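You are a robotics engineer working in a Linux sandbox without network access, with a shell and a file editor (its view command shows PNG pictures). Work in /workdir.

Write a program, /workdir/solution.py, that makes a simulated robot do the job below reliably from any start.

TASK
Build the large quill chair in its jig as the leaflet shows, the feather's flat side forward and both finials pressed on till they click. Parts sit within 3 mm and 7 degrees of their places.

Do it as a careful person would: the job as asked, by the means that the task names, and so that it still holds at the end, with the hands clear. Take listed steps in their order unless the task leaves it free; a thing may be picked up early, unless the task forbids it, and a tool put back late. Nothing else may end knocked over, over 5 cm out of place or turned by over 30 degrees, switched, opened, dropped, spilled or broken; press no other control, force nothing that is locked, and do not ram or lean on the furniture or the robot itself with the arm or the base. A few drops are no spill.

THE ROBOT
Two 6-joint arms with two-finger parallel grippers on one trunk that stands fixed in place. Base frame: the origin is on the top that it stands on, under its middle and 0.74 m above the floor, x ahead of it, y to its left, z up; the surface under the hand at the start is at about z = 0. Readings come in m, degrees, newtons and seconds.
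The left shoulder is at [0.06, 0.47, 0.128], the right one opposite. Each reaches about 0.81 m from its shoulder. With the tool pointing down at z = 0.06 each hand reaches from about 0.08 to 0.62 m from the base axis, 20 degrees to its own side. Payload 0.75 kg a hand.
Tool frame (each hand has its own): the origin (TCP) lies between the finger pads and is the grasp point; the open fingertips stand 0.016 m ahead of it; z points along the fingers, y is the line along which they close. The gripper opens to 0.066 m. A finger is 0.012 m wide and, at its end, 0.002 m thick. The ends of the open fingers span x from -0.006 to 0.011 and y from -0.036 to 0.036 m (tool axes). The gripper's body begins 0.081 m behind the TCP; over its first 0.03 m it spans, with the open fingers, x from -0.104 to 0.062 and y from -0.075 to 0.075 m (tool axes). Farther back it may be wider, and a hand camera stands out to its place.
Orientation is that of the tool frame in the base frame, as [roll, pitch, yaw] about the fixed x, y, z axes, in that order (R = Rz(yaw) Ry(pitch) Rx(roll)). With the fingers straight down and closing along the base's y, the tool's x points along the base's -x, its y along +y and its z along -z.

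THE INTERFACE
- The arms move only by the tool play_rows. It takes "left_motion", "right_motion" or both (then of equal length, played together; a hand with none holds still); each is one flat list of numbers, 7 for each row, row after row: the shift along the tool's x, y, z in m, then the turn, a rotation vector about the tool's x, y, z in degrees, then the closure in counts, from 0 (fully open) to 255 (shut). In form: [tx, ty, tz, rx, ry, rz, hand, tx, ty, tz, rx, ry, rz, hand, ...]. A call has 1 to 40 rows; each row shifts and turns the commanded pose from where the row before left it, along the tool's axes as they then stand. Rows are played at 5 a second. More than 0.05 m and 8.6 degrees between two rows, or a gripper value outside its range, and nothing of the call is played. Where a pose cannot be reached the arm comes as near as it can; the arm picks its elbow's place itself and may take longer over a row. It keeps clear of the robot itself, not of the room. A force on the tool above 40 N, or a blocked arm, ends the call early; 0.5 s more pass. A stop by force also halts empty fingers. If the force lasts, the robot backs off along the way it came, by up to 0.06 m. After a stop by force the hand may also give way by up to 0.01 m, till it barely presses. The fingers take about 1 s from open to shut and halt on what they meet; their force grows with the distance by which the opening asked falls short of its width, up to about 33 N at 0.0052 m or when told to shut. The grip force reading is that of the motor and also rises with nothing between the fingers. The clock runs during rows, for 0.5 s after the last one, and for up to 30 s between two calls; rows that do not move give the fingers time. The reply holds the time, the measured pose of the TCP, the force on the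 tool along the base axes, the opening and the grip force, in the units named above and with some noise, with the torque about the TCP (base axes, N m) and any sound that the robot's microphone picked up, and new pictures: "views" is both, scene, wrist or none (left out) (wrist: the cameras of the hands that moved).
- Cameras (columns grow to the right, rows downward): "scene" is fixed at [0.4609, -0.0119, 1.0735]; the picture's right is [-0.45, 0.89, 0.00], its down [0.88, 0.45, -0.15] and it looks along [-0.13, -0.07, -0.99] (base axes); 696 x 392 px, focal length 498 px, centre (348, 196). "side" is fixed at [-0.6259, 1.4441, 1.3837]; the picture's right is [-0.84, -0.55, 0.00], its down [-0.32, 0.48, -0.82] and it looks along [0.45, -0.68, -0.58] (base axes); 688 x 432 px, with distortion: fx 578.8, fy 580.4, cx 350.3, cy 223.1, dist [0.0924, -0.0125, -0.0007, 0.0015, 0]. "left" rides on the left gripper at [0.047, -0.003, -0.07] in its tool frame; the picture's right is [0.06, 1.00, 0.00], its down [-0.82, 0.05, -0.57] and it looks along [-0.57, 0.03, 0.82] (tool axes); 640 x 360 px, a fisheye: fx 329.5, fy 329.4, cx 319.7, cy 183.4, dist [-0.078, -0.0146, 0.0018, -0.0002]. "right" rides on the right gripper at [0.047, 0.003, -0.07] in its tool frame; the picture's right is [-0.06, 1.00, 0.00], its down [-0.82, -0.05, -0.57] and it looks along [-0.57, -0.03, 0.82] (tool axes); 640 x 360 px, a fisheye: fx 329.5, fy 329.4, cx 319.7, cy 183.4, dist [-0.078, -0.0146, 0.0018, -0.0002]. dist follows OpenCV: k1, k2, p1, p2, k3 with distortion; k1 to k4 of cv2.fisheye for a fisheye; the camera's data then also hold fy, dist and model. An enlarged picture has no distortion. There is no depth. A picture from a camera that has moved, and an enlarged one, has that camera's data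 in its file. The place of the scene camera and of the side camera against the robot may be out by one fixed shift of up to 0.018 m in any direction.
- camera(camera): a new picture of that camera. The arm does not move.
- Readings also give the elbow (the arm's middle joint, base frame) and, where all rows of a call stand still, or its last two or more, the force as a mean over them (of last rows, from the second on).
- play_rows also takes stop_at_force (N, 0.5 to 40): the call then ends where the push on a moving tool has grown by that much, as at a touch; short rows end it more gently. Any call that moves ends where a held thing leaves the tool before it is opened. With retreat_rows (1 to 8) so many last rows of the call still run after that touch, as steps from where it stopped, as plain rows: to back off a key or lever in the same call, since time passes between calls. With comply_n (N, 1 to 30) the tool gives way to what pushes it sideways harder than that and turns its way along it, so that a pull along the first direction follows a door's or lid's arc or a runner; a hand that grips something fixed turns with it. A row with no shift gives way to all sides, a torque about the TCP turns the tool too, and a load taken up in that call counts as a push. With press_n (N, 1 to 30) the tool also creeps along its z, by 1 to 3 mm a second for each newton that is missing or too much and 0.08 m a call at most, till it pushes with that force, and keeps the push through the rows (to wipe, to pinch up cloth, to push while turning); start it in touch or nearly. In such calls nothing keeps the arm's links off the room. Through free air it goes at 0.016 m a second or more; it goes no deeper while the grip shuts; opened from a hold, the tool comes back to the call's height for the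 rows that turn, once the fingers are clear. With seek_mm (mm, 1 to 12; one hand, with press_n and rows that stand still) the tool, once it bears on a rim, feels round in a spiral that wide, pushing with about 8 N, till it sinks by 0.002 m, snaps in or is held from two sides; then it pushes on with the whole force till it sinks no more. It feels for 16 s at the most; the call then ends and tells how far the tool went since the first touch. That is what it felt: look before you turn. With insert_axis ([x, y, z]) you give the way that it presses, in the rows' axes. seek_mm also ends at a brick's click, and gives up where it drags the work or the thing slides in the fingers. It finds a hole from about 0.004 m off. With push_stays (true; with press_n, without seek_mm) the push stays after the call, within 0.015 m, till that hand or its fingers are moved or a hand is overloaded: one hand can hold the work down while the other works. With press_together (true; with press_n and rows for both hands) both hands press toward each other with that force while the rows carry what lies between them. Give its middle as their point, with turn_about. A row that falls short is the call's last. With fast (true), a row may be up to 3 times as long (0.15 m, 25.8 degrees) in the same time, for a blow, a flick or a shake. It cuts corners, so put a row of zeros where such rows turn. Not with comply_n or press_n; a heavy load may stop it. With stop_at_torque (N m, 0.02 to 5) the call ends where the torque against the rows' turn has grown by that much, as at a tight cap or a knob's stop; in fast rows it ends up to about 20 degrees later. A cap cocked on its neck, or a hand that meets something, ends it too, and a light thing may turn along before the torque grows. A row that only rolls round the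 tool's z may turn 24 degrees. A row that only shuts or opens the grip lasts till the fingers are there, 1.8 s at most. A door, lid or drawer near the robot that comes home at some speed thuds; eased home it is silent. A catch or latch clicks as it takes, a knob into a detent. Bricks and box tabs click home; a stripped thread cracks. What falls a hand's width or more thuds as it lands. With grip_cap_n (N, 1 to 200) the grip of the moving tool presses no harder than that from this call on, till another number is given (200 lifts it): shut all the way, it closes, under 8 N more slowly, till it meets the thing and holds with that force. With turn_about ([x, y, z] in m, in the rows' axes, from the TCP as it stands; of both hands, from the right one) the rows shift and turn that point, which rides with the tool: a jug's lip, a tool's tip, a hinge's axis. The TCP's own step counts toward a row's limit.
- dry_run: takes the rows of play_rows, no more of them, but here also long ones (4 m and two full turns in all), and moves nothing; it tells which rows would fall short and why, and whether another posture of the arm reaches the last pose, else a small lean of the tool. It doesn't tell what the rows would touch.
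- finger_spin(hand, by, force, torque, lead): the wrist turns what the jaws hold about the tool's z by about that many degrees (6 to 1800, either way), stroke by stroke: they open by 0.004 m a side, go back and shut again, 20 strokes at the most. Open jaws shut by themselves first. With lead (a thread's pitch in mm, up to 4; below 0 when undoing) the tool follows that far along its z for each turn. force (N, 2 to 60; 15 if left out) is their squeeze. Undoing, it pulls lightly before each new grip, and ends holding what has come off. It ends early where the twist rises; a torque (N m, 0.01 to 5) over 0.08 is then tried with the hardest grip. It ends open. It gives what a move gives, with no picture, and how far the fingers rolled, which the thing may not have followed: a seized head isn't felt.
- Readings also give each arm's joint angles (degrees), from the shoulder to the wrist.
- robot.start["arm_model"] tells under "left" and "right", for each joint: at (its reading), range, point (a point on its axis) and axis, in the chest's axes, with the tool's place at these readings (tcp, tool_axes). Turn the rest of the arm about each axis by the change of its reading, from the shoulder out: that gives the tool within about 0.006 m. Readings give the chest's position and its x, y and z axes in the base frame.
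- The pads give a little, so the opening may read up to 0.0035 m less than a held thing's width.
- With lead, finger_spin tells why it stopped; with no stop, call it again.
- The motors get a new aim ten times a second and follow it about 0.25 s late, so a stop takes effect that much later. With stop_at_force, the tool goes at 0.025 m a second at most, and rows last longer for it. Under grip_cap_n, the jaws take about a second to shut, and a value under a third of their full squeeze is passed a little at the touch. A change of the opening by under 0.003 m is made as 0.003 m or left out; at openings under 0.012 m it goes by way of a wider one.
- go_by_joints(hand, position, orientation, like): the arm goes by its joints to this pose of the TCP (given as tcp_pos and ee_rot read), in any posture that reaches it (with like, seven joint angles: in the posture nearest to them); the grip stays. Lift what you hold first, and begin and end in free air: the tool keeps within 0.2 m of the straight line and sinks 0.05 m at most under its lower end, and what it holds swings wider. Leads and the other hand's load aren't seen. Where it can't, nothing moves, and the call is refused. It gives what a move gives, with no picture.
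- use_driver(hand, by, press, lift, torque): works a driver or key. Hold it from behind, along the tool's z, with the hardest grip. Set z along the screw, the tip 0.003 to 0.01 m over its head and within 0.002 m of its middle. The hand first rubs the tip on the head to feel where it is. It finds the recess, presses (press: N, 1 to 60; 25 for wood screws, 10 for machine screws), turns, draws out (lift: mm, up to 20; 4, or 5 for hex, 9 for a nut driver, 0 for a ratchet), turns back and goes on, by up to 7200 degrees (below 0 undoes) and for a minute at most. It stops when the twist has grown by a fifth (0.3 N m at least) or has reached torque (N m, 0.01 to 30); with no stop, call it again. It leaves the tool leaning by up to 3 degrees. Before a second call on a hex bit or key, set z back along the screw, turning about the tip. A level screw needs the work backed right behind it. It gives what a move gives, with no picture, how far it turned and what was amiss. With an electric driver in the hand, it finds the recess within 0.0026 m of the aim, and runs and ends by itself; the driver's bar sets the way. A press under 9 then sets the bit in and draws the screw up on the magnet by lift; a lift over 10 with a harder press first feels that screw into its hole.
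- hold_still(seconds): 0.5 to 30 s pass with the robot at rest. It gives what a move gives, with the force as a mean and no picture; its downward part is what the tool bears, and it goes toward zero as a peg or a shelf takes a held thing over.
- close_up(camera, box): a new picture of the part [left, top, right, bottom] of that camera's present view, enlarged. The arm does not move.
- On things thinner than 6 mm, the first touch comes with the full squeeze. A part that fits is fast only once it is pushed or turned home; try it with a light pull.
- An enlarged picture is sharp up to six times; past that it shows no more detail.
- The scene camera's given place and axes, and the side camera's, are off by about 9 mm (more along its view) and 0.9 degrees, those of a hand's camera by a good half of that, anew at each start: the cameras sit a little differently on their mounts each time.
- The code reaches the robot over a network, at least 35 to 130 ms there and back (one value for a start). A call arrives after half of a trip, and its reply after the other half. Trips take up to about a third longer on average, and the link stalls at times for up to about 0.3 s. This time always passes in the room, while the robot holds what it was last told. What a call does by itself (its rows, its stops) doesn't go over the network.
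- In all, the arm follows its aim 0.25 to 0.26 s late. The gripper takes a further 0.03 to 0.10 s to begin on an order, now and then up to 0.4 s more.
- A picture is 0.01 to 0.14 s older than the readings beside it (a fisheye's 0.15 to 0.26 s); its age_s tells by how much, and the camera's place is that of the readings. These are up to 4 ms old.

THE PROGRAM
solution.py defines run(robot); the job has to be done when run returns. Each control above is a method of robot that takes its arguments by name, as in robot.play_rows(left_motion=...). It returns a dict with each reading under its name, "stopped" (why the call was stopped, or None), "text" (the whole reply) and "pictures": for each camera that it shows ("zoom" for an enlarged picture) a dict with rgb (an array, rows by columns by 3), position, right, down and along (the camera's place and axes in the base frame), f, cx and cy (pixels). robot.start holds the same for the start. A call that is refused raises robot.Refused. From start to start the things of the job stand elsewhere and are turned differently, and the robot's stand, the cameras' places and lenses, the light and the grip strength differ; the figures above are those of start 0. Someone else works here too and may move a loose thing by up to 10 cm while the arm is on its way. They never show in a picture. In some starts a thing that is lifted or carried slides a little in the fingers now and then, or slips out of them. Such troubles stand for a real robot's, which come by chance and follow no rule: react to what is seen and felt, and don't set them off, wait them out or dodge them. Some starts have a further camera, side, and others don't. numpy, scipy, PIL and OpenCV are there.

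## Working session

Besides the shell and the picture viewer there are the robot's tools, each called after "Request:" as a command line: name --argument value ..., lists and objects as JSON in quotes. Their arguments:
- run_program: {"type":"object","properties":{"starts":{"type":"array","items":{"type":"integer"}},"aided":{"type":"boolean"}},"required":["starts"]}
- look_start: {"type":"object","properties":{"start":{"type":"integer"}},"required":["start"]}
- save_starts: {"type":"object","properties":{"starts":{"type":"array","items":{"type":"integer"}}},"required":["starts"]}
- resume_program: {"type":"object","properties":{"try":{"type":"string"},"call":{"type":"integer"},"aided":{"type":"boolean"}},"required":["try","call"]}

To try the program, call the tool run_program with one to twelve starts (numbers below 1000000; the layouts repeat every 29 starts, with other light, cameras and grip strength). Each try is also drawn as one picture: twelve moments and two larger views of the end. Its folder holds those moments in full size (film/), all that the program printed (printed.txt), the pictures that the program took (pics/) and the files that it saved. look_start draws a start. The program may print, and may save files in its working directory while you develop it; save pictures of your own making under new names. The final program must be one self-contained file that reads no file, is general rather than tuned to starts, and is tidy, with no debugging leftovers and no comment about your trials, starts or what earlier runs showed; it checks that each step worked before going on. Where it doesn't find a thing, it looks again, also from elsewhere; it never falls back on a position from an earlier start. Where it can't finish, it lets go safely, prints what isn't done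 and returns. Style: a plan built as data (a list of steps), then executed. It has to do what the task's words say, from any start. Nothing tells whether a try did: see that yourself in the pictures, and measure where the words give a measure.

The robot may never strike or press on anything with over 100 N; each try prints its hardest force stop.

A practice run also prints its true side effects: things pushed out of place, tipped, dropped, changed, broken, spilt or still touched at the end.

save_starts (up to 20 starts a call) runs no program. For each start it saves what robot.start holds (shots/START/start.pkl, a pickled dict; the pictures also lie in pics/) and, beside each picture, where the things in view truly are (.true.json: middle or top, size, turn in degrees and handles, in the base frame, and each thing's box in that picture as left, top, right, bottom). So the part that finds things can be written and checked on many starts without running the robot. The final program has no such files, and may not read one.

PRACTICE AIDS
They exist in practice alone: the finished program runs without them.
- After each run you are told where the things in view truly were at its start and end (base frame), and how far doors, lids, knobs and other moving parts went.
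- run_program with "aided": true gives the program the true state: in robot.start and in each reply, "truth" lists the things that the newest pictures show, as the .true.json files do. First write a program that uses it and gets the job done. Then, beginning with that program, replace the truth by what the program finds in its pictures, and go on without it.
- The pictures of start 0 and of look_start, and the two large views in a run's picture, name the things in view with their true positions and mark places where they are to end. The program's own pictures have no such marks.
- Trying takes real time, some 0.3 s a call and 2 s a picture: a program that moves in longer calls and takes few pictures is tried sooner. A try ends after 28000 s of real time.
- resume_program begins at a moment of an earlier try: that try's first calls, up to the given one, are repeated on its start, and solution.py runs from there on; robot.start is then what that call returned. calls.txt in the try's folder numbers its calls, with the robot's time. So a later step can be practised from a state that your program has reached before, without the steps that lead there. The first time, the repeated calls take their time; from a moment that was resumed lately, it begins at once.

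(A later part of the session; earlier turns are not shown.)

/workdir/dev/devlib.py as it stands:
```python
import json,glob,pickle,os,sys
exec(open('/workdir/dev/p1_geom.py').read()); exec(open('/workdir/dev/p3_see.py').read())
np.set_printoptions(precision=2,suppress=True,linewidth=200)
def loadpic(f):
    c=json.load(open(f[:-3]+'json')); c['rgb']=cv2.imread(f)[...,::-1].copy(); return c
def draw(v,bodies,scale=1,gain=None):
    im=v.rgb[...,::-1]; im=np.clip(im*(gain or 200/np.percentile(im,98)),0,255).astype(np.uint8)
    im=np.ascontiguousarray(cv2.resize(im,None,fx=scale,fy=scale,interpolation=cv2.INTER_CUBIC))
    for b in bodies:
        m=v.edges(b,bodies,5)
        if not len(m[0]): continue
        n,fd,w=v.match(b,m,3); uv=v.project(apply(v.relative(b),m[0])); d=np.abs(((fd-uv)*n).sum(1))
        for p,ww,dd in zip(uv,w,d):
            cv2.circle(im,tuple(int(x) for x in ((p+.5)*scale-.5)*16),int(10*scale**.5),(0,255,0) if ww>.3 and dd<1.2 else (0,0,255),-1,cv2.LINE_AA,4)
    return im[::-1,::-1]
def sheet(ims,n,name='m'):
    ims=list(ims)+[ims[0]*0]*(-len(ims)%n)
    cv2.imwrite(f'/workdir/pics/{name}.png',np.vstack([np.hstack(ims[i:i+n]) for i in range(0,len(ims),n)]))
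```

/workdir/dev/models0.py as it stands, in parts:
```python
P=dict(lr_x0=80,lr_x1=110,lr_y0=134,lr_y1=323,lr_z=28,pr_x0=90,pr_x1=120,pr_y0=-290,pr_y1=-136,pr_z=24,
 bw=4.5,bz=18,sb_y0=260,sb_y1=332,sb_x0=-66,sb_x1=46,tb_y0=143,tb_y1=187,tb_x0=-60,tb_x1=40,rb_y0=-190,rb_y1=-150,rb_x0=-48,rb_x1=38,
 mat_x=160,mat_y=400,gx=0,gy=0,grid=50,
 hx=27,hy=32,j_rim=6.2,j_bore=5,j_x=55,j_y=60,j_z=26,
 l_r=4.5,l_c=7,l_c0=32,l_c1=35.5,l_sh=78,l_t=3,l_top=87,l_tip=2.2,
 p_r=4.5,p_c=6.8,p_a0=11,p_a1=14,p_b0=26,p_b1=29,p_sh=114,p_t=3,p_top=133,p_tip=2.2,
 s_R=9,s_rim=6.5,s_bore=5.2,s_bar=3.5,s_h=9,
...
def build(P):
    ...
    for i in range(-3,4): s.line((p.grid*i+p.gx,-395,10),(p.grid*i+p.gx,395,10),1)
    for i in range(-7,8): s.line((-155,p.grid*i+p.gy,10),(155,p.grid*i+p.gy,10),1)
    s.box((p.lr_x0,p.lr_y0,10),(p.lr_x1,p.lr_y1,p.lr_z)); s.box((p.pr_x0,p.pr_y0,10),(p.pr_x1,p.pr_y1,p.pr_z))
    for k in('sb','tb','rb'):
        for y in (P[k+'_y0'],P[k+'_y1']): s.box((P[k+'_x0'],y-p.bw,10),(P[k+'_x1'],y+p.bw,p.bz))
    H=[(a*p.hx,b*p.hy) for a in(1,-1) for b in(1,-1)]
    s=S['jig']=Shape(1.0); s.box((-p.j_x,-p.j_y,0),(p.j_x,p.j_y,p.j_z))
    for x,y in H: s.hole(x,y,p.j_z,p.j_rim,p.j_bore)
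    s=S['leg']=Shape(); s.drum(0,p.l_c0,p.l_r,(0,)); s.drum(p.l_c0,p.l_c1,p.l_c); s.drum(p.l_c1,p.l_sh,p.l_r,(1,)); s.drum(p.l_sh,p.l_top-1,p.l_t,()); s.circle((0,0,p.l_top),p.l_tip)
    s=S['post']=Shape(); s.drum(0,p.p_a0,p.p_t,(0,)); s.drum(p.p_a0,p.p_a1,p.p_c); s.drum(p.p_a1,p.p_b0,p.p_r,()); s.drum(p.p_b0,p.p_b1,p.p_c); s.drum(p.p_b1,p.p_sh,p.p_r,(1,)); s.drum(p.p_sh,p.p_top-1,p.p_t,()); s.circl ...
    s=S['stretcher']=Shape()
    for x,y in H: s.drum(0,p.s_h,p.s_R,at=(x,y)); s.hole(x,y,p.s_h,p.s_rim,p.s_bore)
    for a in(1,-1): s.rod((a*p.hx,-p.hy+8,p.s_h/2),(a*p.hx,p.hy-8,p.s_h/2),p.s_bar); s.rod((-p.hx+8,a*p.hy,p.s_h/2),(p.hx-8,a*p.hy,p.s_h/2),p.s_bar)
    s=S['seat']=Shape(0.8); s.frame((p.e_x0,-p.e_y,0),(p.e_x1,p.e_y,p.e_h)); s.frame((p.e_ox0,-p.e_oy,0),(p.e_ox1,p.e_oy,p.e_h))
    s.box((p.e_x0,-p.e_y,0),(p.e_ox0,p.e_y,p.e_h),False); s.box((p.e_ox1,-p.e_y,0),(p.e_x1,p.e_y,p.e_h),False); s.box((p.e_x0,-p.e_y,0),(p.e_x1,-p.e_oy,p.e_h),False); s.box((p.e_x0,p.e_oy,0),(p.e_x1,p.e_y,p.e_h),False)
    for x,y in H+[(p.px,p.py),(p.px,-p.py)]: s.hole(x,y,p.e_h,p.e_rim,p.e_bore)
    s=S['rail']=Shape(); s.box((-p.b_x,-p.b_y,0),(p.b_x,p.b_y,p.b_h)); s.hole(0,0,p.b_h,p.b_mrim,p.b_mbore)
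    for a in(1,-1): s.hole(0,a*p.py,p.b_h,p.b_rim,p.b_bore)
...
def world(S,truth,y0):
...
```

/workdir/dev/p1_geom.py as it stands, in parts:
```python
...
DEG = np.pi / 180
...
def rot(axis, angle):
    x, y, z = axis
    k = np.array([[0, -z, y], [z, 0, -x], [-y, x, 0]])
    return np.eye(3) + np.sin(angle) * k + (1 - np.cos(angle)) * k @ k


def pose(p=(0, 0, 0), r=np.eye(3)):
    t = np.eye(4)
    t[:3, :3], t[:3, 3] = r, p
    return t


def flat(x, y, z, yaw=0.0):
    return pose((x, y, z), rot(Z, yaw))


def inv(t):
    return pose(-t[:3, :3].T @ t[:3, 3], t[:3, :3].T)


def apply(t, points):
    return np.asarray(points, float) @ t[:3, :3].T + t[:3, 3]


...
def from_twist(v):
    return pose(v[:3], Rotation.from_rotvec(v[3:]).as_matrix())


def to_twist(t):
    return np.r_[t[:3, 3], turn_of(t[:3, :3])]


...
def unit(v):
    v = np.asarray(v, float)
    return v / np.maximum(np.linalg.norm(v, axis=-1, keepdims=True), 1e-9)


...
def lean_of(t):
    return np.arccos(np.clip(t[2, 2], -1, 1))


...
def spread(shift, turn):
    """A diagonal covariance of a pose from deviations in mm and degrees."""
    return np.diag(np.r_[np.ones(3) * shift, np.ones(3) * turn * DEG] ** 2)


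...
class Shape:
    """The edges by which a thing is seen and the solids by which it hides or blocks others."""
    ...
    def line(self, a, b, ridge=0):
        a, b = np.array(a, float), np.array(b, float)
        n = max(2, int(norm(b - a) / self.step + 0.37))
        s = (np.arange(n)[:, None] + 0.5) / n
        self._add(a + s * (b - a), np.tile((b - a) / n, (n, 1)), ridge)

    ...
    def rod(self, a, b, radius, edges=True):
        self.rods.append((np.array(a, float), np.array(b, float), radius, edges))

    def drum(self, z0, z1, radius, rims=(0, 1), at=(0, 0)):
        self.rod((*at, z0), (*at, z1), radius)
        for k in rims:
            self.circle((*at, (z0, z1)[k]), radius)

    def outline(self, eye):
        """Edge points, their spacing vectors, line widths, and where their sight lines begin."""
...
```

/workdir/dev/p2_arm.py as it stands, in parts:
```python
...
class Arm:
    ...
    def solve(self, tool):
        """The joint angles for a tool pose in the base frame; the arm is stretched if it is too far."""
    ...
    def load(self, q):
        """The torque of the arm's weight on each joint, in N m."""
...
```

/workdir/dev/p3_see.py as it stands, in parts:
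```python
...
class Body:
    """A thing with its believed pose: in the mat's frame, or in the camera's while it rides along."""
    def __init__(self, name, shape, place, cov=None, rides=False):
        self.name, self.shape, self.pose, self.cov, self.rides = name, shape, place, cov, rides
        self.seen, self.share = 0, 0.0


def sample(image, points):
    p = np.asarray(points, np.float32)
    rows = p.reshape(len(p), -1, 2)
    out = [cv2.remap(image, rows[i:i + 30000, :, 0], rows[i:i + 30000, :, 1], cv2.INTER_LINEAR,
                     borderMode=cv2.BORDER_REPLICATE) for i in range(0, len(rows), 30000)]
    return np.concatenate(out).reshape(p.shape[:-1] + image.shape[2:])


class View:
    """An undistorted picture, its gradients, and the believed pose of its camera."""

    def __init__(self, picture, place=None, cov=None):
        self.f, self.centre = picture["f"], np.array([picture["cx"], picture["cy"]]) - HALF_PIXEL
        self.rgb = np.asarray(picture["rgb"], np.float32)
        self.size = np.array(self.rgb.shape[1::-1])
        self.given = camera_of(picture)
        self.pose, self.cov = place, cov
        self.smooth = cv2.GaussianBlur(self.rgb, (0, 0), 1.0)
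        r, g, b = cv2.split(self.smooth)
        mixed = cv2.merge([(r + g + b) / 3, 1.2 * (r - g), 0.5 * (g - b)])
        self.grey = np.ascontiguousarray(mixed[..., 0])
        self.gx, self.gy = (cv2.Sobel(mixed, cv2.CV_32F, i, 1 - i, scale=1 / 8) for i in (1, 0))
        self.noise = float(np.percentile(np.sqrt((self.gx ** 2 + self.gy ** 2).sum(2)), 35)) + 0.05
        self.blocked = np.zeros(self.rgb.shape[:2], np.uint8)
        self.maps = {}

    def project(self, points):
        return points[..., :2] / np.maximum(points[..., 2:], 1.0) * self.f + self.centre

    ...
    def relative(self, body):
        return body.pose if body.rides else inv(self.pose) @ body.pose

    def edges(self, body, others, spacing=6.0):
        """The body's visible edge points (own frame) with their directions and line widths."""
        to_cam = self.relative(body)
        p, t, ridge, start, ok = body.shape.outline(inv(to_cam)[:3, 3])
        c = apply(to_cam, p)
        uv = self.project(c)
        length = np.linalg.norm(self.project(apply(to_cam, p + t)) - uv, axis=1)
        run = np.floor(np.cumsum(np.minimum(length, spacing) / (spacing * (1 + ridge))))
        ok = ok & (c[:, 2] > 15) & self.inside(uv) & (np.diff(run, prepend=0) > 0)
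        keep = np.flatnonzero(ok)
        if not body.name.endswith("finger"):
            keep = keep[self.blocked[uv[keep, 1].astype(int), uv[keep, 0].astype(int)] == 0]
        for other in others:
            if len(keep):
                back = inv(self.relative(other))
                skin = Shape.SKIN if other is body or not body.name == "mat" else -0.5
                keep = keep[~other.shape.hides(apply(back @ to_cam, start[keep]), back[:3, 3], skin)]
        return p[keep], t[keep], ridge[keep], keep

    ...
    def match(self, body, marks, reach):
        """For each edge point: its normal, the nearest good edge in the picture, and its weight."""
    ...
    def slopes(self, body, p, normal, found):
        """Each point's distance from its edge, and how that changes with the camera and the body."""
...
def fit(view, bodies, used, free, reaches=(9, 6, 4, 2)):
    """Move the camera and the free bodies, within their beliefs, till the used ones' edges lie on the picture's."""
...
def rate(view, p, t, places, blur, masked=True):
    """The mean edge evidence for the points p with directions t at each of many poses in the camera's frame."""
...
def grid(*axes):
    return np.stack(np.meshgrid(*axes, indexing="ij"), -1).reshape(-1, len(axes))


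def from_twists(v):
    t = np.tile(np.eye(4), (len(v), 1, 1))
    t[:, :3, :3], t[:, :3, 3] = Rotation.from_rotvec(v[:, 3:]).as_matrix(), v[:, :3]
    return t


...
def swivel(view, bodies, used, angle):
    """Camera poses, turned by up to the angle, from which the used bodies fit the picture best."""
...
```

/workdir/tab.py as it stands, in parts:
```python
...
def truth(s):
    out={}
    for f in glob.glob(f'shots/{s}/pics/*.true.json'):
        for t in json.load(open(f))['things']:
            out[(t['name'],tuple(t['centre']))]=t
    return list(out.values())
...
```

View /workdir/pics/m.png

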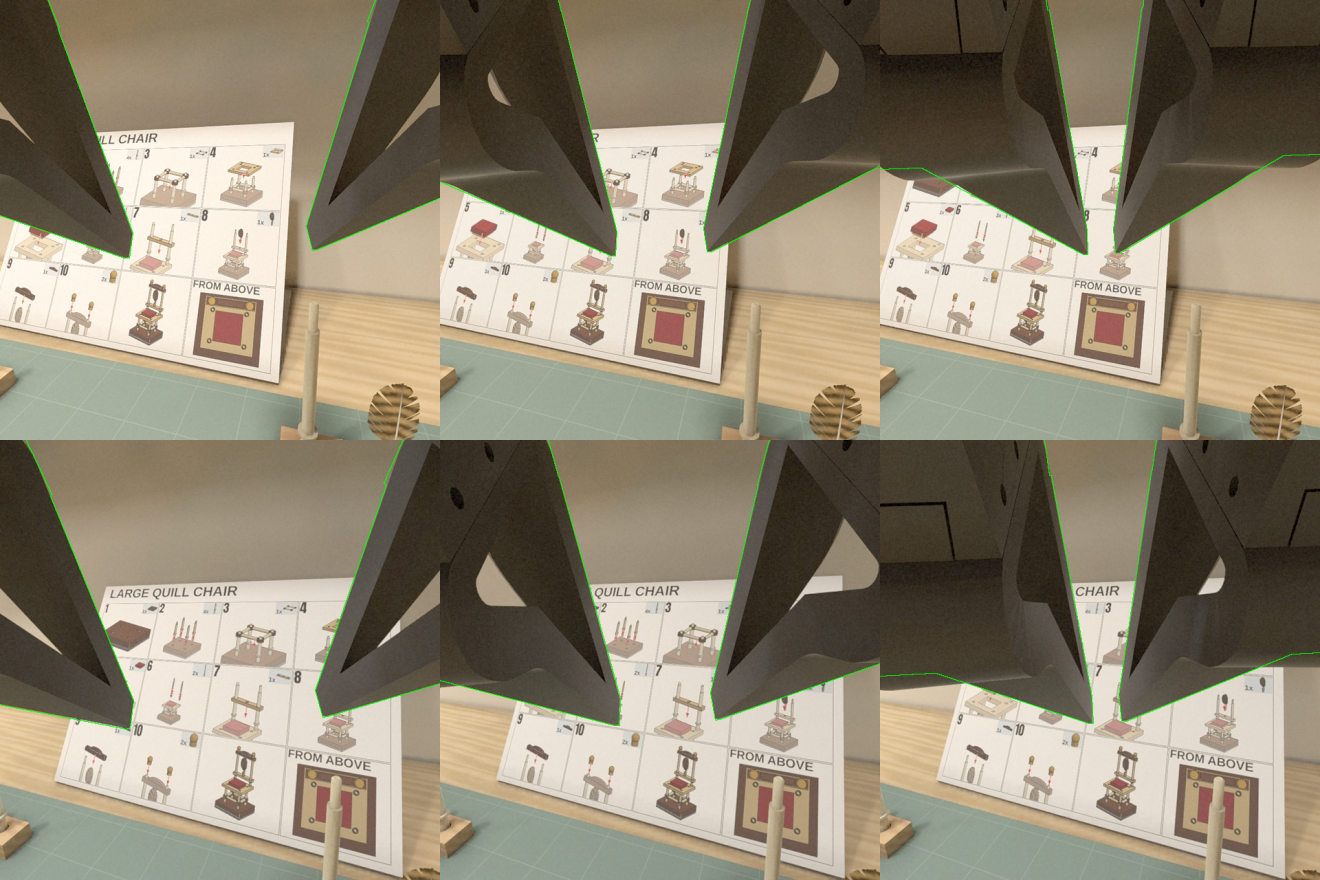

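```bash
cd /workdir/dev; cat >> p3_see.py <<'EOF'
def finger_section(back):
    """The corners of one finger's cross-section, so far behind its tip, for a shut gripper."""
    return [(x, y, 16 - back) for x in (-5.1 - 0.363 * back, 5.1 + 0.195 * back)
            for y in (0.1 * back, 1.5 + 0.457 * back)]


def both_fingers(points, width):
    return [(np.array(points, float) + (0, width / 2, 0)) * (1, side, 1) for side in (1, -1)]


def block_fingers(view, eye, width):
    """Mark the part of the picture that the fingers cover."""
    view.blocked[:] = 0
    for piece in (finger_section(0) + finger_section(64), grid((-30, 24), (7, 34), (-42, -62))):
        for corners in both_fingers(piece, width):
            uv = np.clip(view.project(apply(inv(eye), corners)), -2e4, 2e4)
            cv2.fillConvexPoly(view.blocked, cv2.convexHull(uv.astype(np.int32)), 1)
    view.blocked = cv2.dilate(view.blocked, np.ones((2 * int(2 + view.f / 200) + 1,) * 2))


def sight_fingers(views, mount, width):
    """The camera's true pose in the tool's frame, from the dark outlines of the open fingers."""
    tip, root, shape = finger_section(0), finger_section(40), Shape(1.0)
    for a, b, c, d, e in both_fingers([root[0], tip[0], tip[2], tip[3], root[3]], width):
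        shape.line(a, b), shape.line(b, c), shape.line(d, e)
    steps = np.arange(-14, 14.1, 1.0)
    places = inv(mount) @ from_twists(grid(steps, steps, steps, [0], [0], [0]))
    p, t = shape.samples[::5, :3], shape.samples[::5, 3:6]
    a, b = (views[0].project(x @ places[:, :3, :3].transpose(0, 2, 1) + places[:, None, :3, 3]) for x in (p, p + t))
    normal = unit(b - a)[..., ::-1] * (4, -4) * np.sign(p[:, 1:2])
    light = np.mean([np.log(view.grey + 8) for view in views], 0)
    contrast = np.clip(sample(light, a + normal) - sample(light, a - normal), -0.8, 0.8).mean(1)
    fingers = Body("fingers", shape, places[np.abs(contrast).argmax()], spread(3, 0.6), rides=True)
    for view in views:
        fit(view, [], [fingers], [fingers], (6, 4, 2), camera=False)
    return inv(fingers.pose), fingers.share


EOF
python - <<'EOF'
s=open('/workdir/dev/p3_see.py').read()
s=s.replace('''        if not body.name.endswith("finger"):
            keep = keep[self.blocked[uv[keep, 1].astype(int), uv[keep, 0].astype(int)] == 0]
''','''        keep = keep[self.blocked[uv[keep, 1].astype(int), uv[keep, 0].astype(int)] == 0]
''')
s=s.replace("def __init__(self, picture, place=None, cov=None):","def __init__(self, picture, place=np.eye(4), cov=spread(1, 1)):")
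open('/workdir/dev/p3_see.py','w').write(s.replace(", (6, 4, 2), camera=False)",", (6, 4, 2))"))
s=open('/workdir/dev/models0.py').read()
s=s.replace("s.drum(p.l_c0,p.l_c1,p.l_c); s.drum(p.l_c1,p.l_sh,p.l_r,(1,)); s.drum(p.l_sh,p.l_top-1,p.l_t,())","s.drum(p.l_c0,p.l_c1,p.l_c); s.drum(p.l_c1,p.l_sh,p.l_r); s.drum(p.l_sh,p.l_top-1,p.l_t,(0,))")
s=s.replace("s.drum(p.p_a1,p.p_b0,p.p_r,()); s.drum(p.p_b0,p.p_b1,p.p_c); s.drum(p.p_b1,p.p_sh,p.p_r,(1,)); s.drum(p.p_sh,p.p_top-1,p.p_t,())","s.drum(p.p_a2,p.p_b0,p.p_r,(0,)); s.rod((0,0,p.p_a1-1),(0,0,p.p_a2),p.p_r+.3,False); s.drum(p.p_b0,p.p_b1,p.p_c); s.drum(p.p_b1,p.p_sh,p.p_r); s.drum(p.p_sh,p.p_top-1,p.p_t,(0,))")
s=s.replace("p_a1=14,","p_a1=13.5,p_a2=15.5,").replace("p_b0=26,p_b1=29,","p_b0=28,p_b1=30.5,").replace("l_c0=32,l_c1=35.5","l_c0=31.5,l_c1=34")
open('/workdir/dev/models0.py','w').write(s)
EOF
cat > ba1.py <<'EOF'
from devlib import *
exec(open('models0.py').read())
sys.path.insert(0,'..'); os.chdir('..'); from tab import truth; TR={29:truth(0),32:truth(3)}; os.chdir('dev')
S=build(P); out={}
MM={'right':from_twist(np.array([47.2,2.7,-70.4,-0.470,-0.498,1.574])),'left':from_twist(np.array([47,-3.1,-70.2,-0.490,-0.461,1.459]))}
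for st in(29,32):
    fs=sorted(glob.glob(f'../runs/011_start{st}/pics/*zoom.png')); L=pickle.load(open(f'../runs/011_start{st}/log.pkl','rb'))
    eye={}
    for h in MM:
        I=[i for i,l in enumerate(L) if l[0]==h and l[2]==360 and l[3]>65][:3]
        eye[h],sh=sight_fingers([View(loadpic(fs[i])) for i in I],MM[h],66); d=to_twist(eye[h]@inv(MM[h])); print(st,h,sh,eye[h][:3,3]-MM[h][:3,3],to_twist(inv(MM[h])@eye[h])[:3],d[3:]/DEG)
    B=world(S,TR[st],-0.08); G=[]
    for i,l in enumerate(L):
        if l[1] in('finger','back'): continue
        if l[2]!=360: G[-1]['files'].append(fs[i]); continue
        v=View(loadpic(fs[i]),None); v.pose=start=pose((-360,80,0))@v.given@inv(MM[l[0]])@eye[l[0]]; block_fingers(v,eye[l[0]],66)
        used=[b for b in B if b.name not in('seat','finial')]; best=None
        for T in swivel(v,B,used,7*DEG):
            v.pose=T; v.cov=spread(12,3); fit(v,B,used,[],(12,9,6,4,3,2)); sc=sum(b.seen*b.share for b in used)
            if best is None or sc>best[0]: best=(sc,v.pose,sum(b.seen for b in used))
        d=to_twist(inv(start)@best[1]); print(i,l[1][:6],int(best[0]),best[2],d[:3].round(),(d[3:]/DEG).round(1),end=' | ')
        G.append(dict(files=[fs[i]],pose=best[1],eye=eye[l[0]],tag=l[1],ok=best[0]/best[2]))
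    out[st]=dict(G=G,B=[(b.name,b.pose,b.cov) for b in B]); print()
pickle.dump(out,open('ba1.pkl','wb'))
EOF
time python ba1.py
```

```text
29 right 1.0 [ 5.72  0.6  -5.81] [ 0.26 -1.35 -8.06] [ 0.3  -0.12 -0.47]
29 left 0.9850746268656716 [ 1.69  0.15 -0.45] [ 0.25 -1.11 -1.33] [-0.21 -0.31 -0.13]
0 jig 993 1275 [ 0. -1. -2.] [ 0.7 -1.5  1. ] | 3 jig 797 861 [ 1. -2. -2.] [-0.1 -1.9  1. ] | 6 jig 1009 1255 [-0. -2. -2.] [ 1.1 -0.5  1.4] | 9 jig 512 655 [ 1. -1.  0.] [-0.2 -1.4  0.8] | 12 jig 832 1043 [ 1. -2. -1.] [-0.9 -1.3  1.2] | 15 rail 759 1014 [ 1. -1. -2.] [ 0.7 -1.5  0.9] | 17 rail 920 1247 [ 1. -2. -2.] [ 0.2 -1.9  0.9] | 19 rail 1095 1441 [-0. -2. -2.] [ 1.  -0.2  1.6] | 21 posts 778 1102 [ 1. -2. -0.] [-0.3 -1.4  0.8] | 26 posts 815 1118 [ 1. -3. -1.] [ 0.8 -0.7  0.9] | 31 posts 826 1098 [ 2. -2. -1.] [-0.8 -1.3  1.1] | 36 posts 798 1067 [ 1. -2. -1.] [ 0.  -1.6  0.8] | 41 arched 765 1075 [ 1. -1. -1.] [ 0.  -1.7  0.8] | 43 arched 985 1212 [-0. -2. -2.] [ 1.1 -0.5  1.3] | 45 arched 720 971 [ 2. -3. -0.] [-1.1 -1.2  1.3] | 47 drop-i 313 335 [ 2.  0. -2.] [ 1.  -1.7  0.8] | 49 drop-i 472 606 [-0. -2. -1.] [0.8 0.2 1.7] | 51 drop-i 346 502 [ 3. -4. -1.] [-0.9 -1.7  0.8] | 53 brass  496 667 [ 2. -1. -2.] [ 0.5 -1.8  0.7] | 55 brass  886 1196 [-0. -1. -2.] [1.1 0.  1.6] | 57 brass  510 625 [ 2. -3.  0.] [-1.1 -1.3  1.1] | 83 str 910 1386 [ 2. -1. -1.] [0.2 0.8 3.8] | 86 str 906 1412 [-0. -5.  2.] [-2.1  1.5  2.6] | 89 str 1158 1690 [ 3. -1. -1.] [ 2.3 -1.   3.2] | 92 str 729 1046 [ 0. -1.  0.] [-1.4 -1.8  3.5] | 95 legs 785 1133 [-1. -2. -1.] [-2.2 -1.8  3. ] | 99 legs 742 1125 [ 0. -2. -0.] [ 0.1 -2.2  3.9] | 103 legs 754 1158 [-3. -0. -1.] [-2.1 -1.3  2.3] | 107 legs 682 1107 [ 0. -3.  0.] [-2.1  0.   3.3] | 111 seat 478 606 [ 2. -2.  1.] [-1.6  0.2  3.9] | 114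 seat 327 428 [ 1. -5.  0.] [-2.9 -2.   2.2] | 117 seat 973 1293 [ 4. -2. -0.] [ 1.8 -1.   3.7] | 120 seat 418 540 [-0. -2.  1.] [-1.   2.4  3.2] | 
32 right 1.0 [-5.47  1.76 -7.5 ] [ 2.09  8.69 -3.05] [-0.05  0.38  0.05]
32 left 0.9703703703703703 [-4.29  2.61  4.58] [2.34 1.   6.3 ] [-0.14  0.02 -0.14]
0 jig 1052 1347 [ 1. -1. -2.] [-1.   0.2 -1.3] | 3 jig 649 726 [ 1. -5. -1.] [-1.4  0.6 -0.6] | 6 jig 991 1229 [ 0.  0. -1.] [-0.   0.2 -1.7] | 9 jig 537 711 [ 3. -1. -4.] [-0.7  1.5 -0.7] | 12 jig 846 1060 [-1. -5. -4.] [-1.1  1.5 -0.2] | 15 rail 787 1063 [ 1. -2. -1.] [-1.   0.2 -1.4] | 17 rail 925 1291 [ 0. -4. -1.] [-1.3  0.1 -1. ] | 19 rail 1102 1486 [-1. -1. -1.] [ 0.6  0.3 -1.7] | 21 posts 673 953 [ 1. -2. -3.] [-1.2  1.7 -0.7] | 26 posts 733 1066 [-0. -3. -3.] [-0.8  1.2 -1.5] | 31 posts 786 1031 [-0. -2. -4.] [-1.   1.8 -0.3] | 36 posts 719 934 [-1. -3. -2.] [-1.4  0.8 -1. ] | 41 arched 797 1113 [ 1. -3. -2.] [-1.3  0.8 -1. ] | 43 arched 1016 1276 [-0. -1. -1.] [-0.2  0.3 -1.8] | 45 arched 737 977 [-1. -4. -4.] [-0.7  1.7 -0.3] | 47 drop-i 699 894 [-1. -2. -2.] [-1.1  0.5 -1.3] | 49 drop-i 974 1272 [-1. -2. -3.] [ 0.8  0.3 -1.7] | 51 drop-i 428 482 [-0. -3. -4.] [-0.7  1.7 -0.6] | 53 brass  555 778 [-1. -2. -3.] [-0.9  0.5 -1.3] | 55 brass  971 1309 [-1. -2. -2.] [ 0.6  0.4 -1.8] | 57 brass  642 858 [-1. -4. -3.] [-1.   1.7 -0.5] | 83 str 948 1369 [-1. -3. -1.] [-0.2  0.5  1.3] | 86 str 875 1374 [-1. -5. -1.] [-1.1  0.7  0.7] | 89 str 1118 1563 [-0. -2. -1.] [ 0.8 -0.2  1.2] | 92 str 666 948 [-1. -3. -2.] [-0.8 -1.   1. ] | 95 legs 693 1071 [-2. -2. -3.] [-1.  -0.8  0.8] | 99 legs 666 978 [-1. -3. -2.] [-0.3 -1.   1.3] | 103 legs 751 1126 [-1. -3. -3.] [-1.3 -0.7  0.3] | 107 legs 718 1117 [-1. -4. -2.] [-1.2  0.   1.1] | 111 seat 651 811 [-1. -3. -1.] [-1.   0.1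  1.2] | 114 seat 526 776 [ 0. -4. -2.] [-1.1 -0.8  0.3] | 117 seat 1042 1415 [ 0. -2. -1.] [ 0.3 -0.2  1.4] | 120 seat 537 694 [-1. -3. -0.] [-0.5  1.   0.8] | 
real	1m0.069s
user	0m59.924s
sys	0m0.284s
```

```bash
cd /workdir/dev; cat > ba2.py <<'EOF'
from devlib import *
import scipy.linalg as sl
exec(open('models0.py').read())
D=pickle.load(open(sys.argv[1],'rb')); P.update(D.pop('P',{})); exec(open('ba_over.py').read()); S=build(P)
key=lambda n:'board' if n=='mat' else n
Bs={st:[Body(n,S[key(n)],T,c) for n,T,c in D[st]['B']] for st in D}
pri={id(b):(b.pose.copy(),b.cov.copy()) for st in D for b in Bs[st]}
def views(g):
    g0=None
    for f in g['files']:
        v=View(loadpic(f)); g0=v.given if g0 is None else g0
        v.pose=g['pose']@inv(g0)@v.given; block_fingers(v,g['eye'],66); yield v
if sys.argv[1]=='ba1.pkl':
  for st in D:
    for b in Bs[st]:
        if b.name not in('finial','seat'): continue
        if b.name=='finial':
            c=apply(b.pose,(0,0,10)); C=[flat(*c,a*DEG)@pose(r=rot(X,86*DEG))@pose((0,0,-10)) for a in range(0,360,10)]
        else: C=[b.pose@pose((8,0,5))@from_twist(np.r_[0,0,0,a*DEG,c*DEG,0])@pose((-8,0,-5)) for a in range(-8,9,2) for c in range(-8,9,2)]
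        sc=np.zeros(len(C))
        for g in D[st]['G']:
            if g['tag'][:4]!={'finial':'bras','seat':'seat'}[b.name]: continue
            v=next(views(g))
            for k,T in enumerate(C):
                b.pose=T; m=v.edges(b,[b])
                if len(m[0])>5: sc[k]+=rate(v,m[0],m[1],v.relative(b)[None],3)[0]
        b.pose=C[sc.argmax()]; pri[id(b)]=(b.pose.copy(),spread(1.5,4)); print(st,b.name,sc.argmax(),sc.max())
names=[k for k in P if k not in FIX]; P0=dict(P)
for reach in eval(sys.argv[2]):
    S=build(P); SD={}
    for k in names:
        S2=build({**P,k:P[k]+1e-3})
        for n in S:
            a,b=S[n].outline(np.array([300,200,400.]))[0],S2[n].outline(np.array([300,200,400.]))[0]
            if a.shape==b.shape and np.abs(a-b).max()>1e-9: SD.setdefault(n,[]).append((names.index(k),S2[n]))
    items=[b for st in D for b in Bs[st] if b.name!='mat']; groups=[(st,g) for st in D for g in D[st]['G']]
    N=len(names)+6*len(items)+6*len(groups); H=np.zeros((N,N)); r=np.zeros(N); tot={}
    for st in D:
        for b in Bs[st]: b.shape=S[key(b.name)]
    for i,k in enumerate(names): H[i,i]=1/25; r[i]=(P0[k]-P[k])/25
    for i,b in enumerate(items):
        o=len(names)+6*i; T,c=pri[id(b)]; w=np.linalg.inv(c); H[o:o+6,o:o+6]=w; r[o:o+6]=-w@to_twist(inv(T)@b.pose)
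    for gi,(st,g) in enumerate(groups):
        oc=len(names)+6*len(items)+6*gi; H[oc:oc+6,oc:oc+6]=np.linalg.inv(spread(5,2))
        for v in views(g):
            for b in Bs[st]:
                m=v.edges(b,Bs[st])
                if not len(m[0]): continue
                R=reach if v.f<500 else int(reach*(v.f/418)**.7)
                nrm,fd,w=v.match(b,m,R); miss,jc,jb=v.slopes(b,m[0],nrm,fd)
                e=inv(v.relative(b))[:3,3]; cols=[];J=[]
                for k,s2 in SD.get(key(b.name),[]): cols.append(k); J.append((jb[:,:3]*(s2.outline(e)[0][m[3]]-m[0])).sum(1)/1e-3)
                J=np.c_[np.array(J).T.reshape(len(miss),-1),jc]; cols+=list(range(oc,oc+6))
                if b.name!='mat': o=len(names)+6*items.index(b); J=np.c_[J,jb]; cols+=list(range(o,o+6))
                t=tot.setdefault(b.name,[0,0]); t[0]+=((w>.3)&(np.abs(miss)<1.2*(v.f/418)**.5)).sum(); t[1]+=len(w)
                w=w/(1+(miss/(.45*R))**2)**2/(1.5*(v.f/418)**.5)**2
                H[np.ix_(cols,cols)]+=J.T@(J*w[:,None]); r[cols]+=J.T@(w*miss)
    x=sl.solve(H,r,assume_a='pos')*(1.3 if reach>2 else 1); sd=np.sqrt(np.diag(np.linalg.inv(H)))
    for i,k in enumerate(names): P[k]+=x[i]
    for i,b in enumerate(items): b.pose=b.pose@from_twist(x[len(names)+6*i:][:6])
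    for gi,(st,g) in enumerate(groups): g['pose']=g['pose']@from_twist(x[len(names)+6*len(items)+6*gi:][:6])
    print(reach,{k:round(float(a/b),2) for k,(a,b) in tot.items()},flush=True)
print(' '.join(f'{k}={P[k]:.2f}'+('?' if sd[i]>.15 else '')+('!' if abs(x[i])>.04 else '') for i,k in enumerate(names)))
for st in D: D[st]['B']=[(b.name,b.pose,pri.get(id(b))[1]) for b in Bs[st]]
for st in D: print(st,[(b.name,b.pose[:3,3].round(1).tolist(),round(float(lean_of(b.pose)/DEG),1)) for b in Bs[st][1:]])
D['P']=P; pickle.dump(D,open('ba2.pkl','wb'))
EOF
echo "FIX=['c_ax','c_ay','c_top','grid','l_top','p_top']" > ba_over.py; time python ba2.py ba1.pkl "(9,9,7,7,5,5,4,3,3)"
```

```text
29 seat 12 1.2533245980739594
29 finial 24 1.0525857508182526
29 finial 11 0.6916776895523071
32 seat 40 1.2751467823982239
32 finial 20 0.9904331266880035
32 finial 18 0.37285366654396057
9 {'mat': 0.61, 'leg': 0.62, 'stretcher': 0.39, 'seat': 0.27, 'rail': 0.72, 'crest': 0.64, 'jig': 0.72, 'post': 0.55, 'feather': 0.07, 'pad': 0.78, 'finial': 0.37}
9 {'mat': 0.85, 'leg': 0.71, 'stretcher': 0.81, 'seat': 0.63, 'rail': 0.83, 'crest': 0.81, 'jig': 0.83, 'post': 0.72, 'feather': 0.54, 'pad': 0.85, 'finial': 0.65}
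7 {'mat': 0.88, 'leg': 0.81, 'stretcher': 0.85, 'seat': 0.76, 'rail': 0.86, 'crest': 0.84, 'jig': 0.83, 'post': 0.81, 'feather': 0.94, 'pad': 0.85, 'finial': 0.76}
7 {'mat': 0.88, 'leg': 0.83, 'stretcher': 0.85, 'seat': 0.8, 'rail': 0.86, 'crest': 0.84, 'jig': 0.83, 'post': 0.81, 'feather': 0.95, 'pad': 0.86, 'finial': 0.76}
5 {'mat': 0.89, 'leg': 0.86, 'stretcher': 0.87, 'seat': 0.82, 'rail': 0.87, 'crest': 0.86, 'jig': 0.84, 'post': 0.83, 'feather': 0.95, 'pad': 0.87, 'finial': 0.79}
5 {'mat': 0.9, 'leg': 0.86, 'stretcher': 0.88, 'seat': 0.81, 'rail': 0.87, 'crest': 0.86, 'jig': 0.88, 'post': 0.83, 'feather': 0.95, 'pad': 0.87, 'finial': 0.8}
4 {'mat': 0.9, 'leg': 0.87, 'stretcher': 0.89, 'seat': 0.82, 'rail': 0.87, 'crest': 0.86, 'jig': 0.9, 'post': 0.83, 'feather': 0.95, 'pad': 0.87, 'finial': 0.81}
3 {'mat': 0.91, 'leg': 0.88, 'stretcher': 0.89, 'seat': 0.82, 'rail': 0.87, 'crest': 0.87, 'jig': 0.9, 'post': 0.84, 'feather': 0.96, 'pad': 0.88, 'finial': 0.82}
3 {'mat': 0.91, 'leg': 0.88, 'stretcher': 0.89, 'seat': 0.82, 'rail': 0.86, 'crest': 0.87, 'jig': 0.9, 'post': 0.84, 'feather': 0.96, 'pad': 0.88, 'finial': 0.83}
lr_x0=81.18 lr_x1=109.34 lr_y0=135.97 lr_y1=320.06 lr_z=27.86 pr_x0=91.25 pr_x1=119.33 pr_y0=-287.98 pr_y1=-136.00 pr_z=21.72 bw=3.92 bz=17.76 sb_y0=259.02 sb_y1=330.97 sb_x0=-65.73 sb_x1=46.10 tb_y0=143.01 tb_y1=186.97 tb_x0=-59.79 tb_x1=40.10 rb_y0=-189.96 rb_y1=-149.94 rb_x0=-47.78 rb_x1=38.10 mat_x=159.59 mat_y=399.75 gx=-0.23 gy=-0.40 hx=26.99 hy=32.01 j_rim=5.90 j_bore=4.73 j_x=54.90 j_y=59.93 j_z=25.91 l_r=4.47 l_c=6.99 l_c0=32.47 l_c1=34.99 l_sh=77.97 l_t=3.01 l_tip=2.01 p_r=4.48 p_c=6.65 p_a0=12.03 p_a1=12.03 p_a2=13.78 p_b0=27.51 p_b1=27.52 p_sh=112.80 p_t=2.99 p_tip=1.97 s_R=8.85 s_rim=6.30 s_bore=4.83 s_bar=4.03 s_h=8.73 e_x0=-40.79 e_x1=51.18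 e_y=47.96 e_h=9.61 e_ox0=-21.83 e_ox1=18.26 e_oy=22.02 e_rim=3.25 e_bore=3.06 px=41.82 py=35.91 b_x=7.97 b_y=45.96 b_h=8.61 b_rim=5.03! b_bore=4.54 b_mrim=3.49! b_mbore=2.99 c_x=6.45 c_y=45.91 c_h=11.61 c_rim=3.28 c_bore=3.04 d_w=26.01 d_z0=6.18? d_h=17.93? d_pw=21.05 d_r=3.68?! f_r=6.41 f_h=8.02 f_R=7.41 f_zc=12.82 f_bore=3.74! t_r=4.91 t_z0=9.11? t_z1=25.00?
29 [('leg', [95.1, 300.1, 10.0], 0.1), ('leg', [95.1, 252.0, 10.0], 0.1), ('leg', [95.2, 204.0, 10.0], 0.0), ('leg', [95.1, 156.0, 10.0], 0.1), ('stretcher', [-9.8, 165.0, 18.2], 0.1), ('seat', [-25.5, 346.2, 16.9], 6.9), ('post', [105.2, -156.0, 13.2], 0.0), ('post', [105.3, -268.1, 13.2], 0.2), ('rail', [20.2, -170.0, 18.1], 0.1), ('feather', [105.0, -211.6, 13.0], 1.2), ('crest', [-29.8, -170.0, 18.1], 0.2), ('pad', [100.0, -367.9, 10.2], 0.1), ('finial', [-10.4, -304.4, 16.2], 85.3), ('finial', [-37.7, -389.5, 16.1], 84.8), ('jig', [-34.8, -0.0, 9.9], 0.0)]
32 [('leg', [95.1, 300.0, 10.1], 0.0), ('leg', [95.1, 251.9, 10.1], 0.1), ('leg', [95.1, 204.0, 10.0], 0.0), ('leg', [95.1, 156.1, 10.0], 0.1), ('stretcher', [-9.8, 165.0, 18.1], 0.0), ('seat', [-48.4, 283.5, 18.2], 0.1), ('post', [105.2, -156.0, 13.3], 0.3), ('post', [105.4, -268.2, 13.0], 0.3), ('rail', [20.2, -170.0, 18.1], 0.1), ('feather', [105.0, -211.6, 13.0], 1.2), ('crest', [-29.8, -170.0, 18.1], 0.1), ('pad', [-82.8, -296.0, 10.0], 0.1), ('finial', [-6.9, -286.1, 16.2], 85.4), ('finial', [11.7, -438.3, 4.4], 89.0), ('jig', [-34.8, -0.0, 9.9], 0.0)]
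real	2m27.312s
user	2m27.164s
sys	0m0.588s
```

```bash
cd /workdir/dev; sed -i 's/s.drum(p.p_a0,p.p_a1,p.p_c);/s.drum(p.p_a0,p.p_a1,p.p_ca);/; s/p_r=4.5,p_c=6.8,/p_r=4.5,p_c=6.8,p_ca=6.5,/' models0.py; cp ba2.pkl ba2a.pkl; cat > ba_over.py <<'EOF'
FIX=['c_ax','c_ay','c_top','grid','l_top','p_top','t_z1']
P.update(p_a0=9,p_a1=12,p_a2=13.8,p_b0=25,p_b1=27.5,p_c=6.9,p_ca=6.5,e_rim=4.3,e_bore=3.25,b_rim=6.3,b_bore=4.85,b_mrim=4.4,b_mbore=3.3,c_rim=4.3,c_bore=3.25,e_h=9.8,b_h=8.8,c_h=11.8)
EOF
time python ba2.py ba2a.pkl "(3,2,2,2,2)" | cut -c1-1500 | head -6
cat > ba3.py <<'EOF'
from devlib import *
exec(open('models0.py').read())
D=pickle.load(open('ba2.pkl','rb')); P.update(D.pop('P')); S=build(P); ims=[]
for st,tag,k,j in eval(sys.argv[1]):
    B=[Body(n,S['board' if n=='mat' else n],T,c) for n,T,c in D[st]['B']]; g=[g for g in D[st]['G'] if g['tag'].startswith(tag)][k]
    v=View(loadpic(g['files'][j])); v.pose=g['pose']; block_fingers(v,g['eye'],66); ims.append(cv2.resize(draw(v,B),(520,520),interpolation=cv2.INTER_AREA))
sheet(ims,3)
EOF
python ba3.py "[(29,'posts',1,2),(29,'posts',1,1),(29,'rail',1,1),(29,'seat',0,1),(32,'seat',3,0),(29,'arch',1,1),(29,'drop',1,1),(29,'brass',1,1),(32,'brass',0,1)]"
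```

```text
3 {'mat': 0.91, 'leg': 0.88, 'stretcher': 0.89, 'seat': 0.77, 'rail': 0.87, 'crest': 0.86, 'jig': 0.9, 'post': 0.9, 'feather': 0.96, 'pad': 0.87, 'finial': 0.84}
2 {'mat': 0.91, 'leg': 0.88, 'stretcher': 0.9, 'seat': 0.82, 'rail': 0.91, 'crest': 0.89, 'jig': 0.9, 'post': 0.91, 'feather': 0.95, 'pad': 0.88, 'finial': 0.86}
2 {'mat': 0.91, 'leg': 0.88, 'stretcher': 0.9, 'seat': 0.82, 'rail': 0.91, 'crest': 0.88, 'jig': 0.9, 'post': 0.91, 'feather': 0.95, 'pad': 0.88, 'finial': 0.86}
2 {'mat': 0.91, 'leg': 0.88, 'stretcher': 0.9, 'seat': 0.82, 'rail': 0.91, 'crest': 0.88, 'jig': 0.9, 'post': 0.91, 'feather': 0.95, 'pad': 0.88, 'finial': 0.85}
2 {'mat': 0.91, 'leg': 0.88, 'stretcher': 0.9, 'seat': 0.82, 'rail': 0.91, 'crest': 0.88, 'jig': 0.9, 'post': 0.91, 'feather': 0.95, 'pad': 0.88, 'finial': 0.85}
lr_x0=81.19 lr_x1=109.35 lr_y0=135.94 lr_y1=320.04 lr_z=27.85 pr_x0=91.26 pr_x1=119.34 pr_y0=-288.03 pr_y1=-136.05 pr_z=21.72 bw=3.92 bz=17.74 sb_y0=258.99 sb_y1=330.96 sb_x0=-65.71 sb_x1=46.14 tb_y0=142.96 tb_y1=186.93 tb_x0=-59.78 tb_x1=40.12 rb_y0=-190.00 rb_y1=-149.99 rb_x0=-47.74 rb_x1=38.10 mat_x=159.59 mat_y=399.73 gx=-0.21 gy=-0.44 hx=27.00 hy=32.01 j_rim=5.91 j_bore=4.73 j_x=54.91 j_y=59.92 j_z=25.81 l_r=4.47 l_c=6.99 l_c0=32.47 l_c1=34.99 l_sh=77.98 l_t=3.01 l_tip=2.02 p_r=4.48 p_c=6.99 p_ca=6.31 p_a0=8.72 p_a1=11.74 p_a2=13.76 p_b0=25.24 p_b1=27.76 p_sh=112.79 p_t=3.00 p_tip=1.98 s_R=8.85 s_rim=6.30 s_bore=4.83? s_bar=4.03 s_h=8.74 e_x0=-41.00 e_x1=50.85 e_y=47.96 e_h=9.71 e_ox0=-22.06 e_ox1=17.64! e_oy=22.01 e_rim=4.15 e_bore=3.25? px=42.02 py=36.01 b_x=7.95 b_y=45.94 b_h=8.74 b_rim=5.94 b_bore=4.78 b_mrim=4.39 b_mbore=3.24 c_x=6.45 c_y=45.92 c_h=11.74 c_rim=4.05 c_bore=3.25 d_w=25.98 d_z0=6.07? d_h=17.81? d_pw=21.12 d_r=3.56? f_r=6.42 f_h=8.06 f_R=7.41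 f_zc=12.84 f_bore=4.04! t_r=4.92 t_z0=9.08?
real	1m32.290s
user	1m28.958s
sys	0m2.186s
```

View /workdir/pics/m.png

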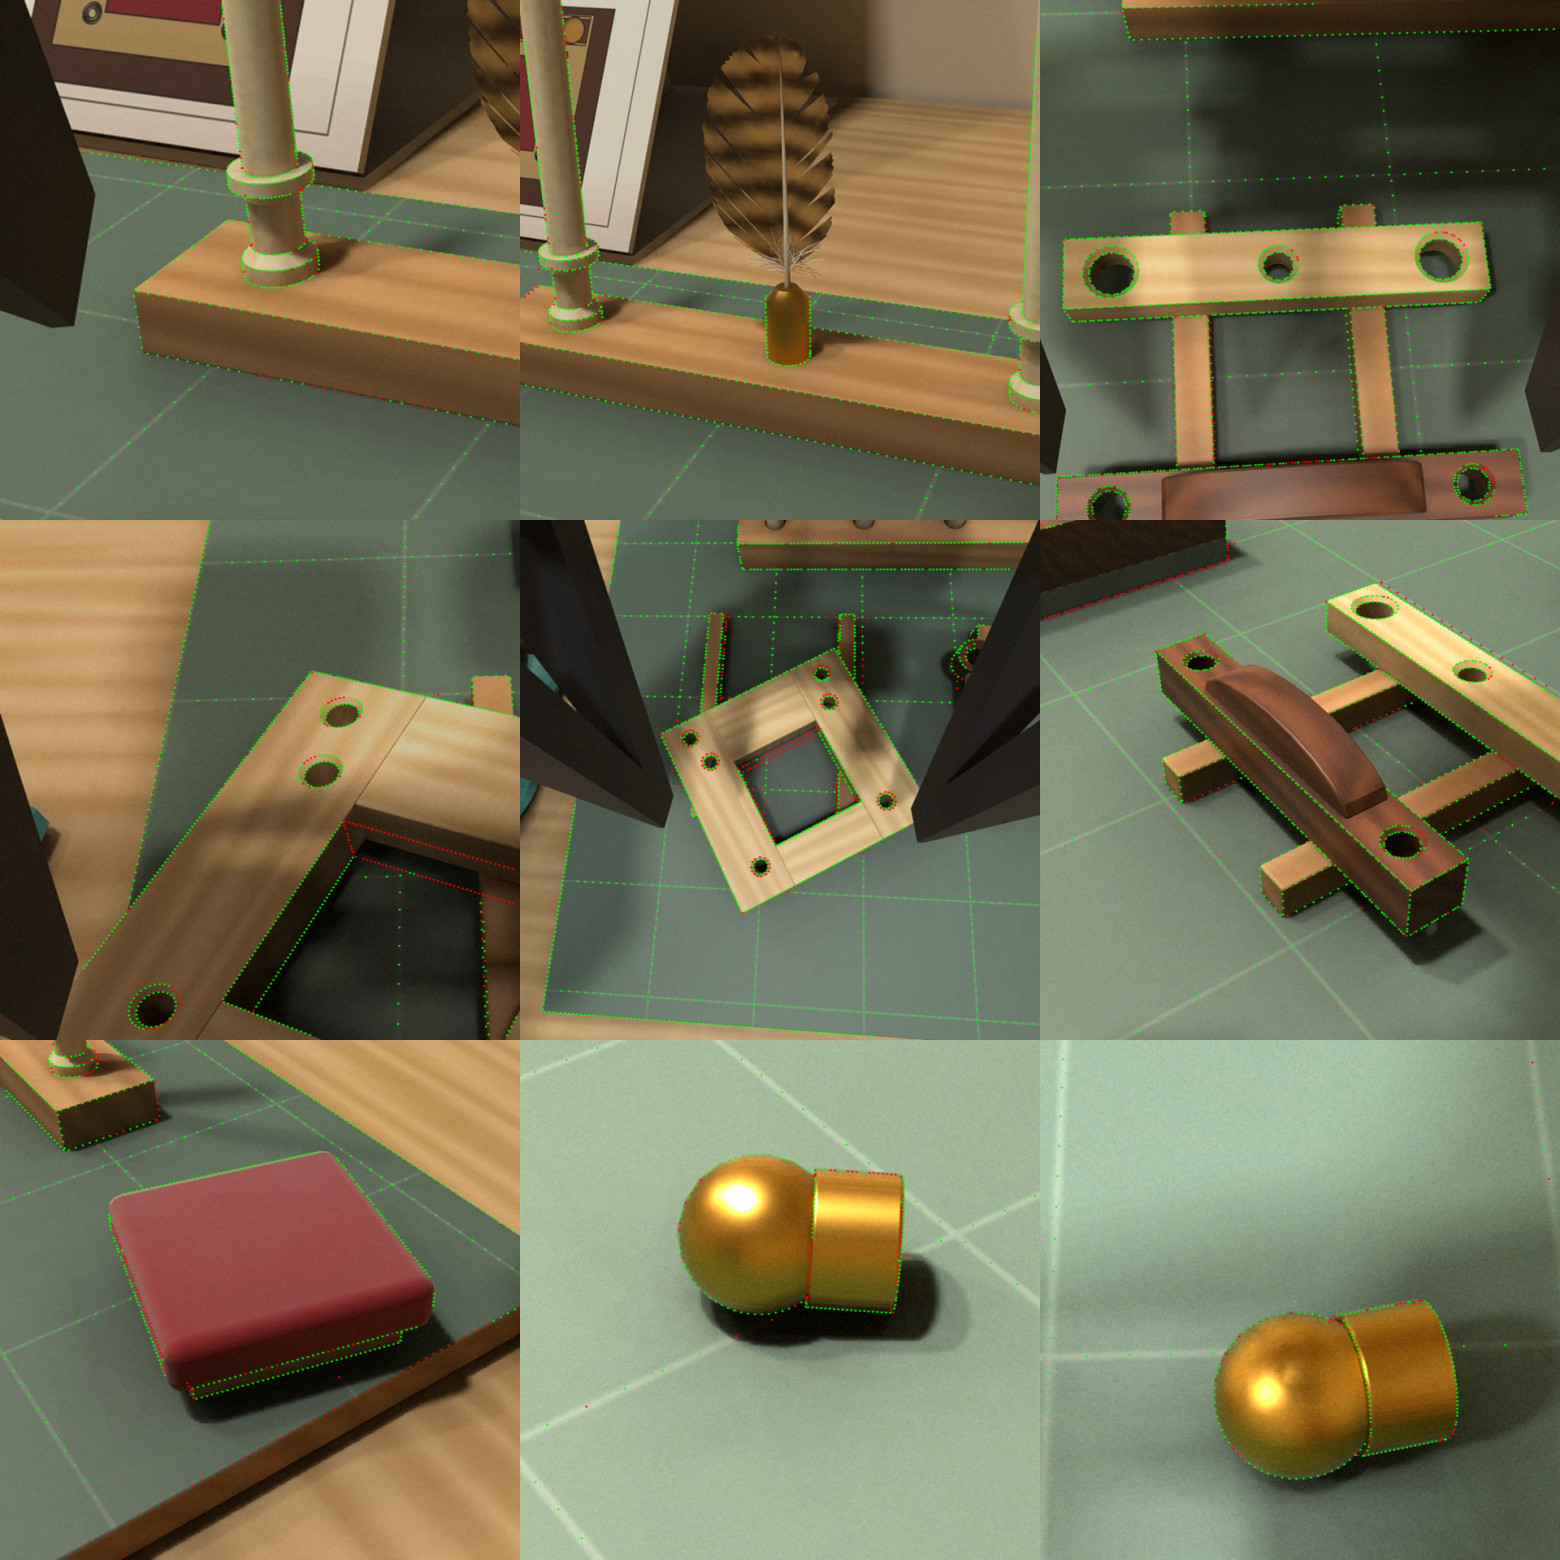

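```bash
cd /workdir/dev; python -c "
from devlib import *
ims=[]
for s in (1,2,4,7,9,11,13,15,19,21,24,27):
    im=cv2.imread(f'../shots/{s}/pics/000_side.png'); im=cv2.resize(im,(516,324),interpolation=cv2.INTER_AREA); cv2.putText(im,str(s),(5,20),0,.7,(0,255,255),2); ims.append(im)
sheet(ims,3)
"
```

```text
(no output)
```

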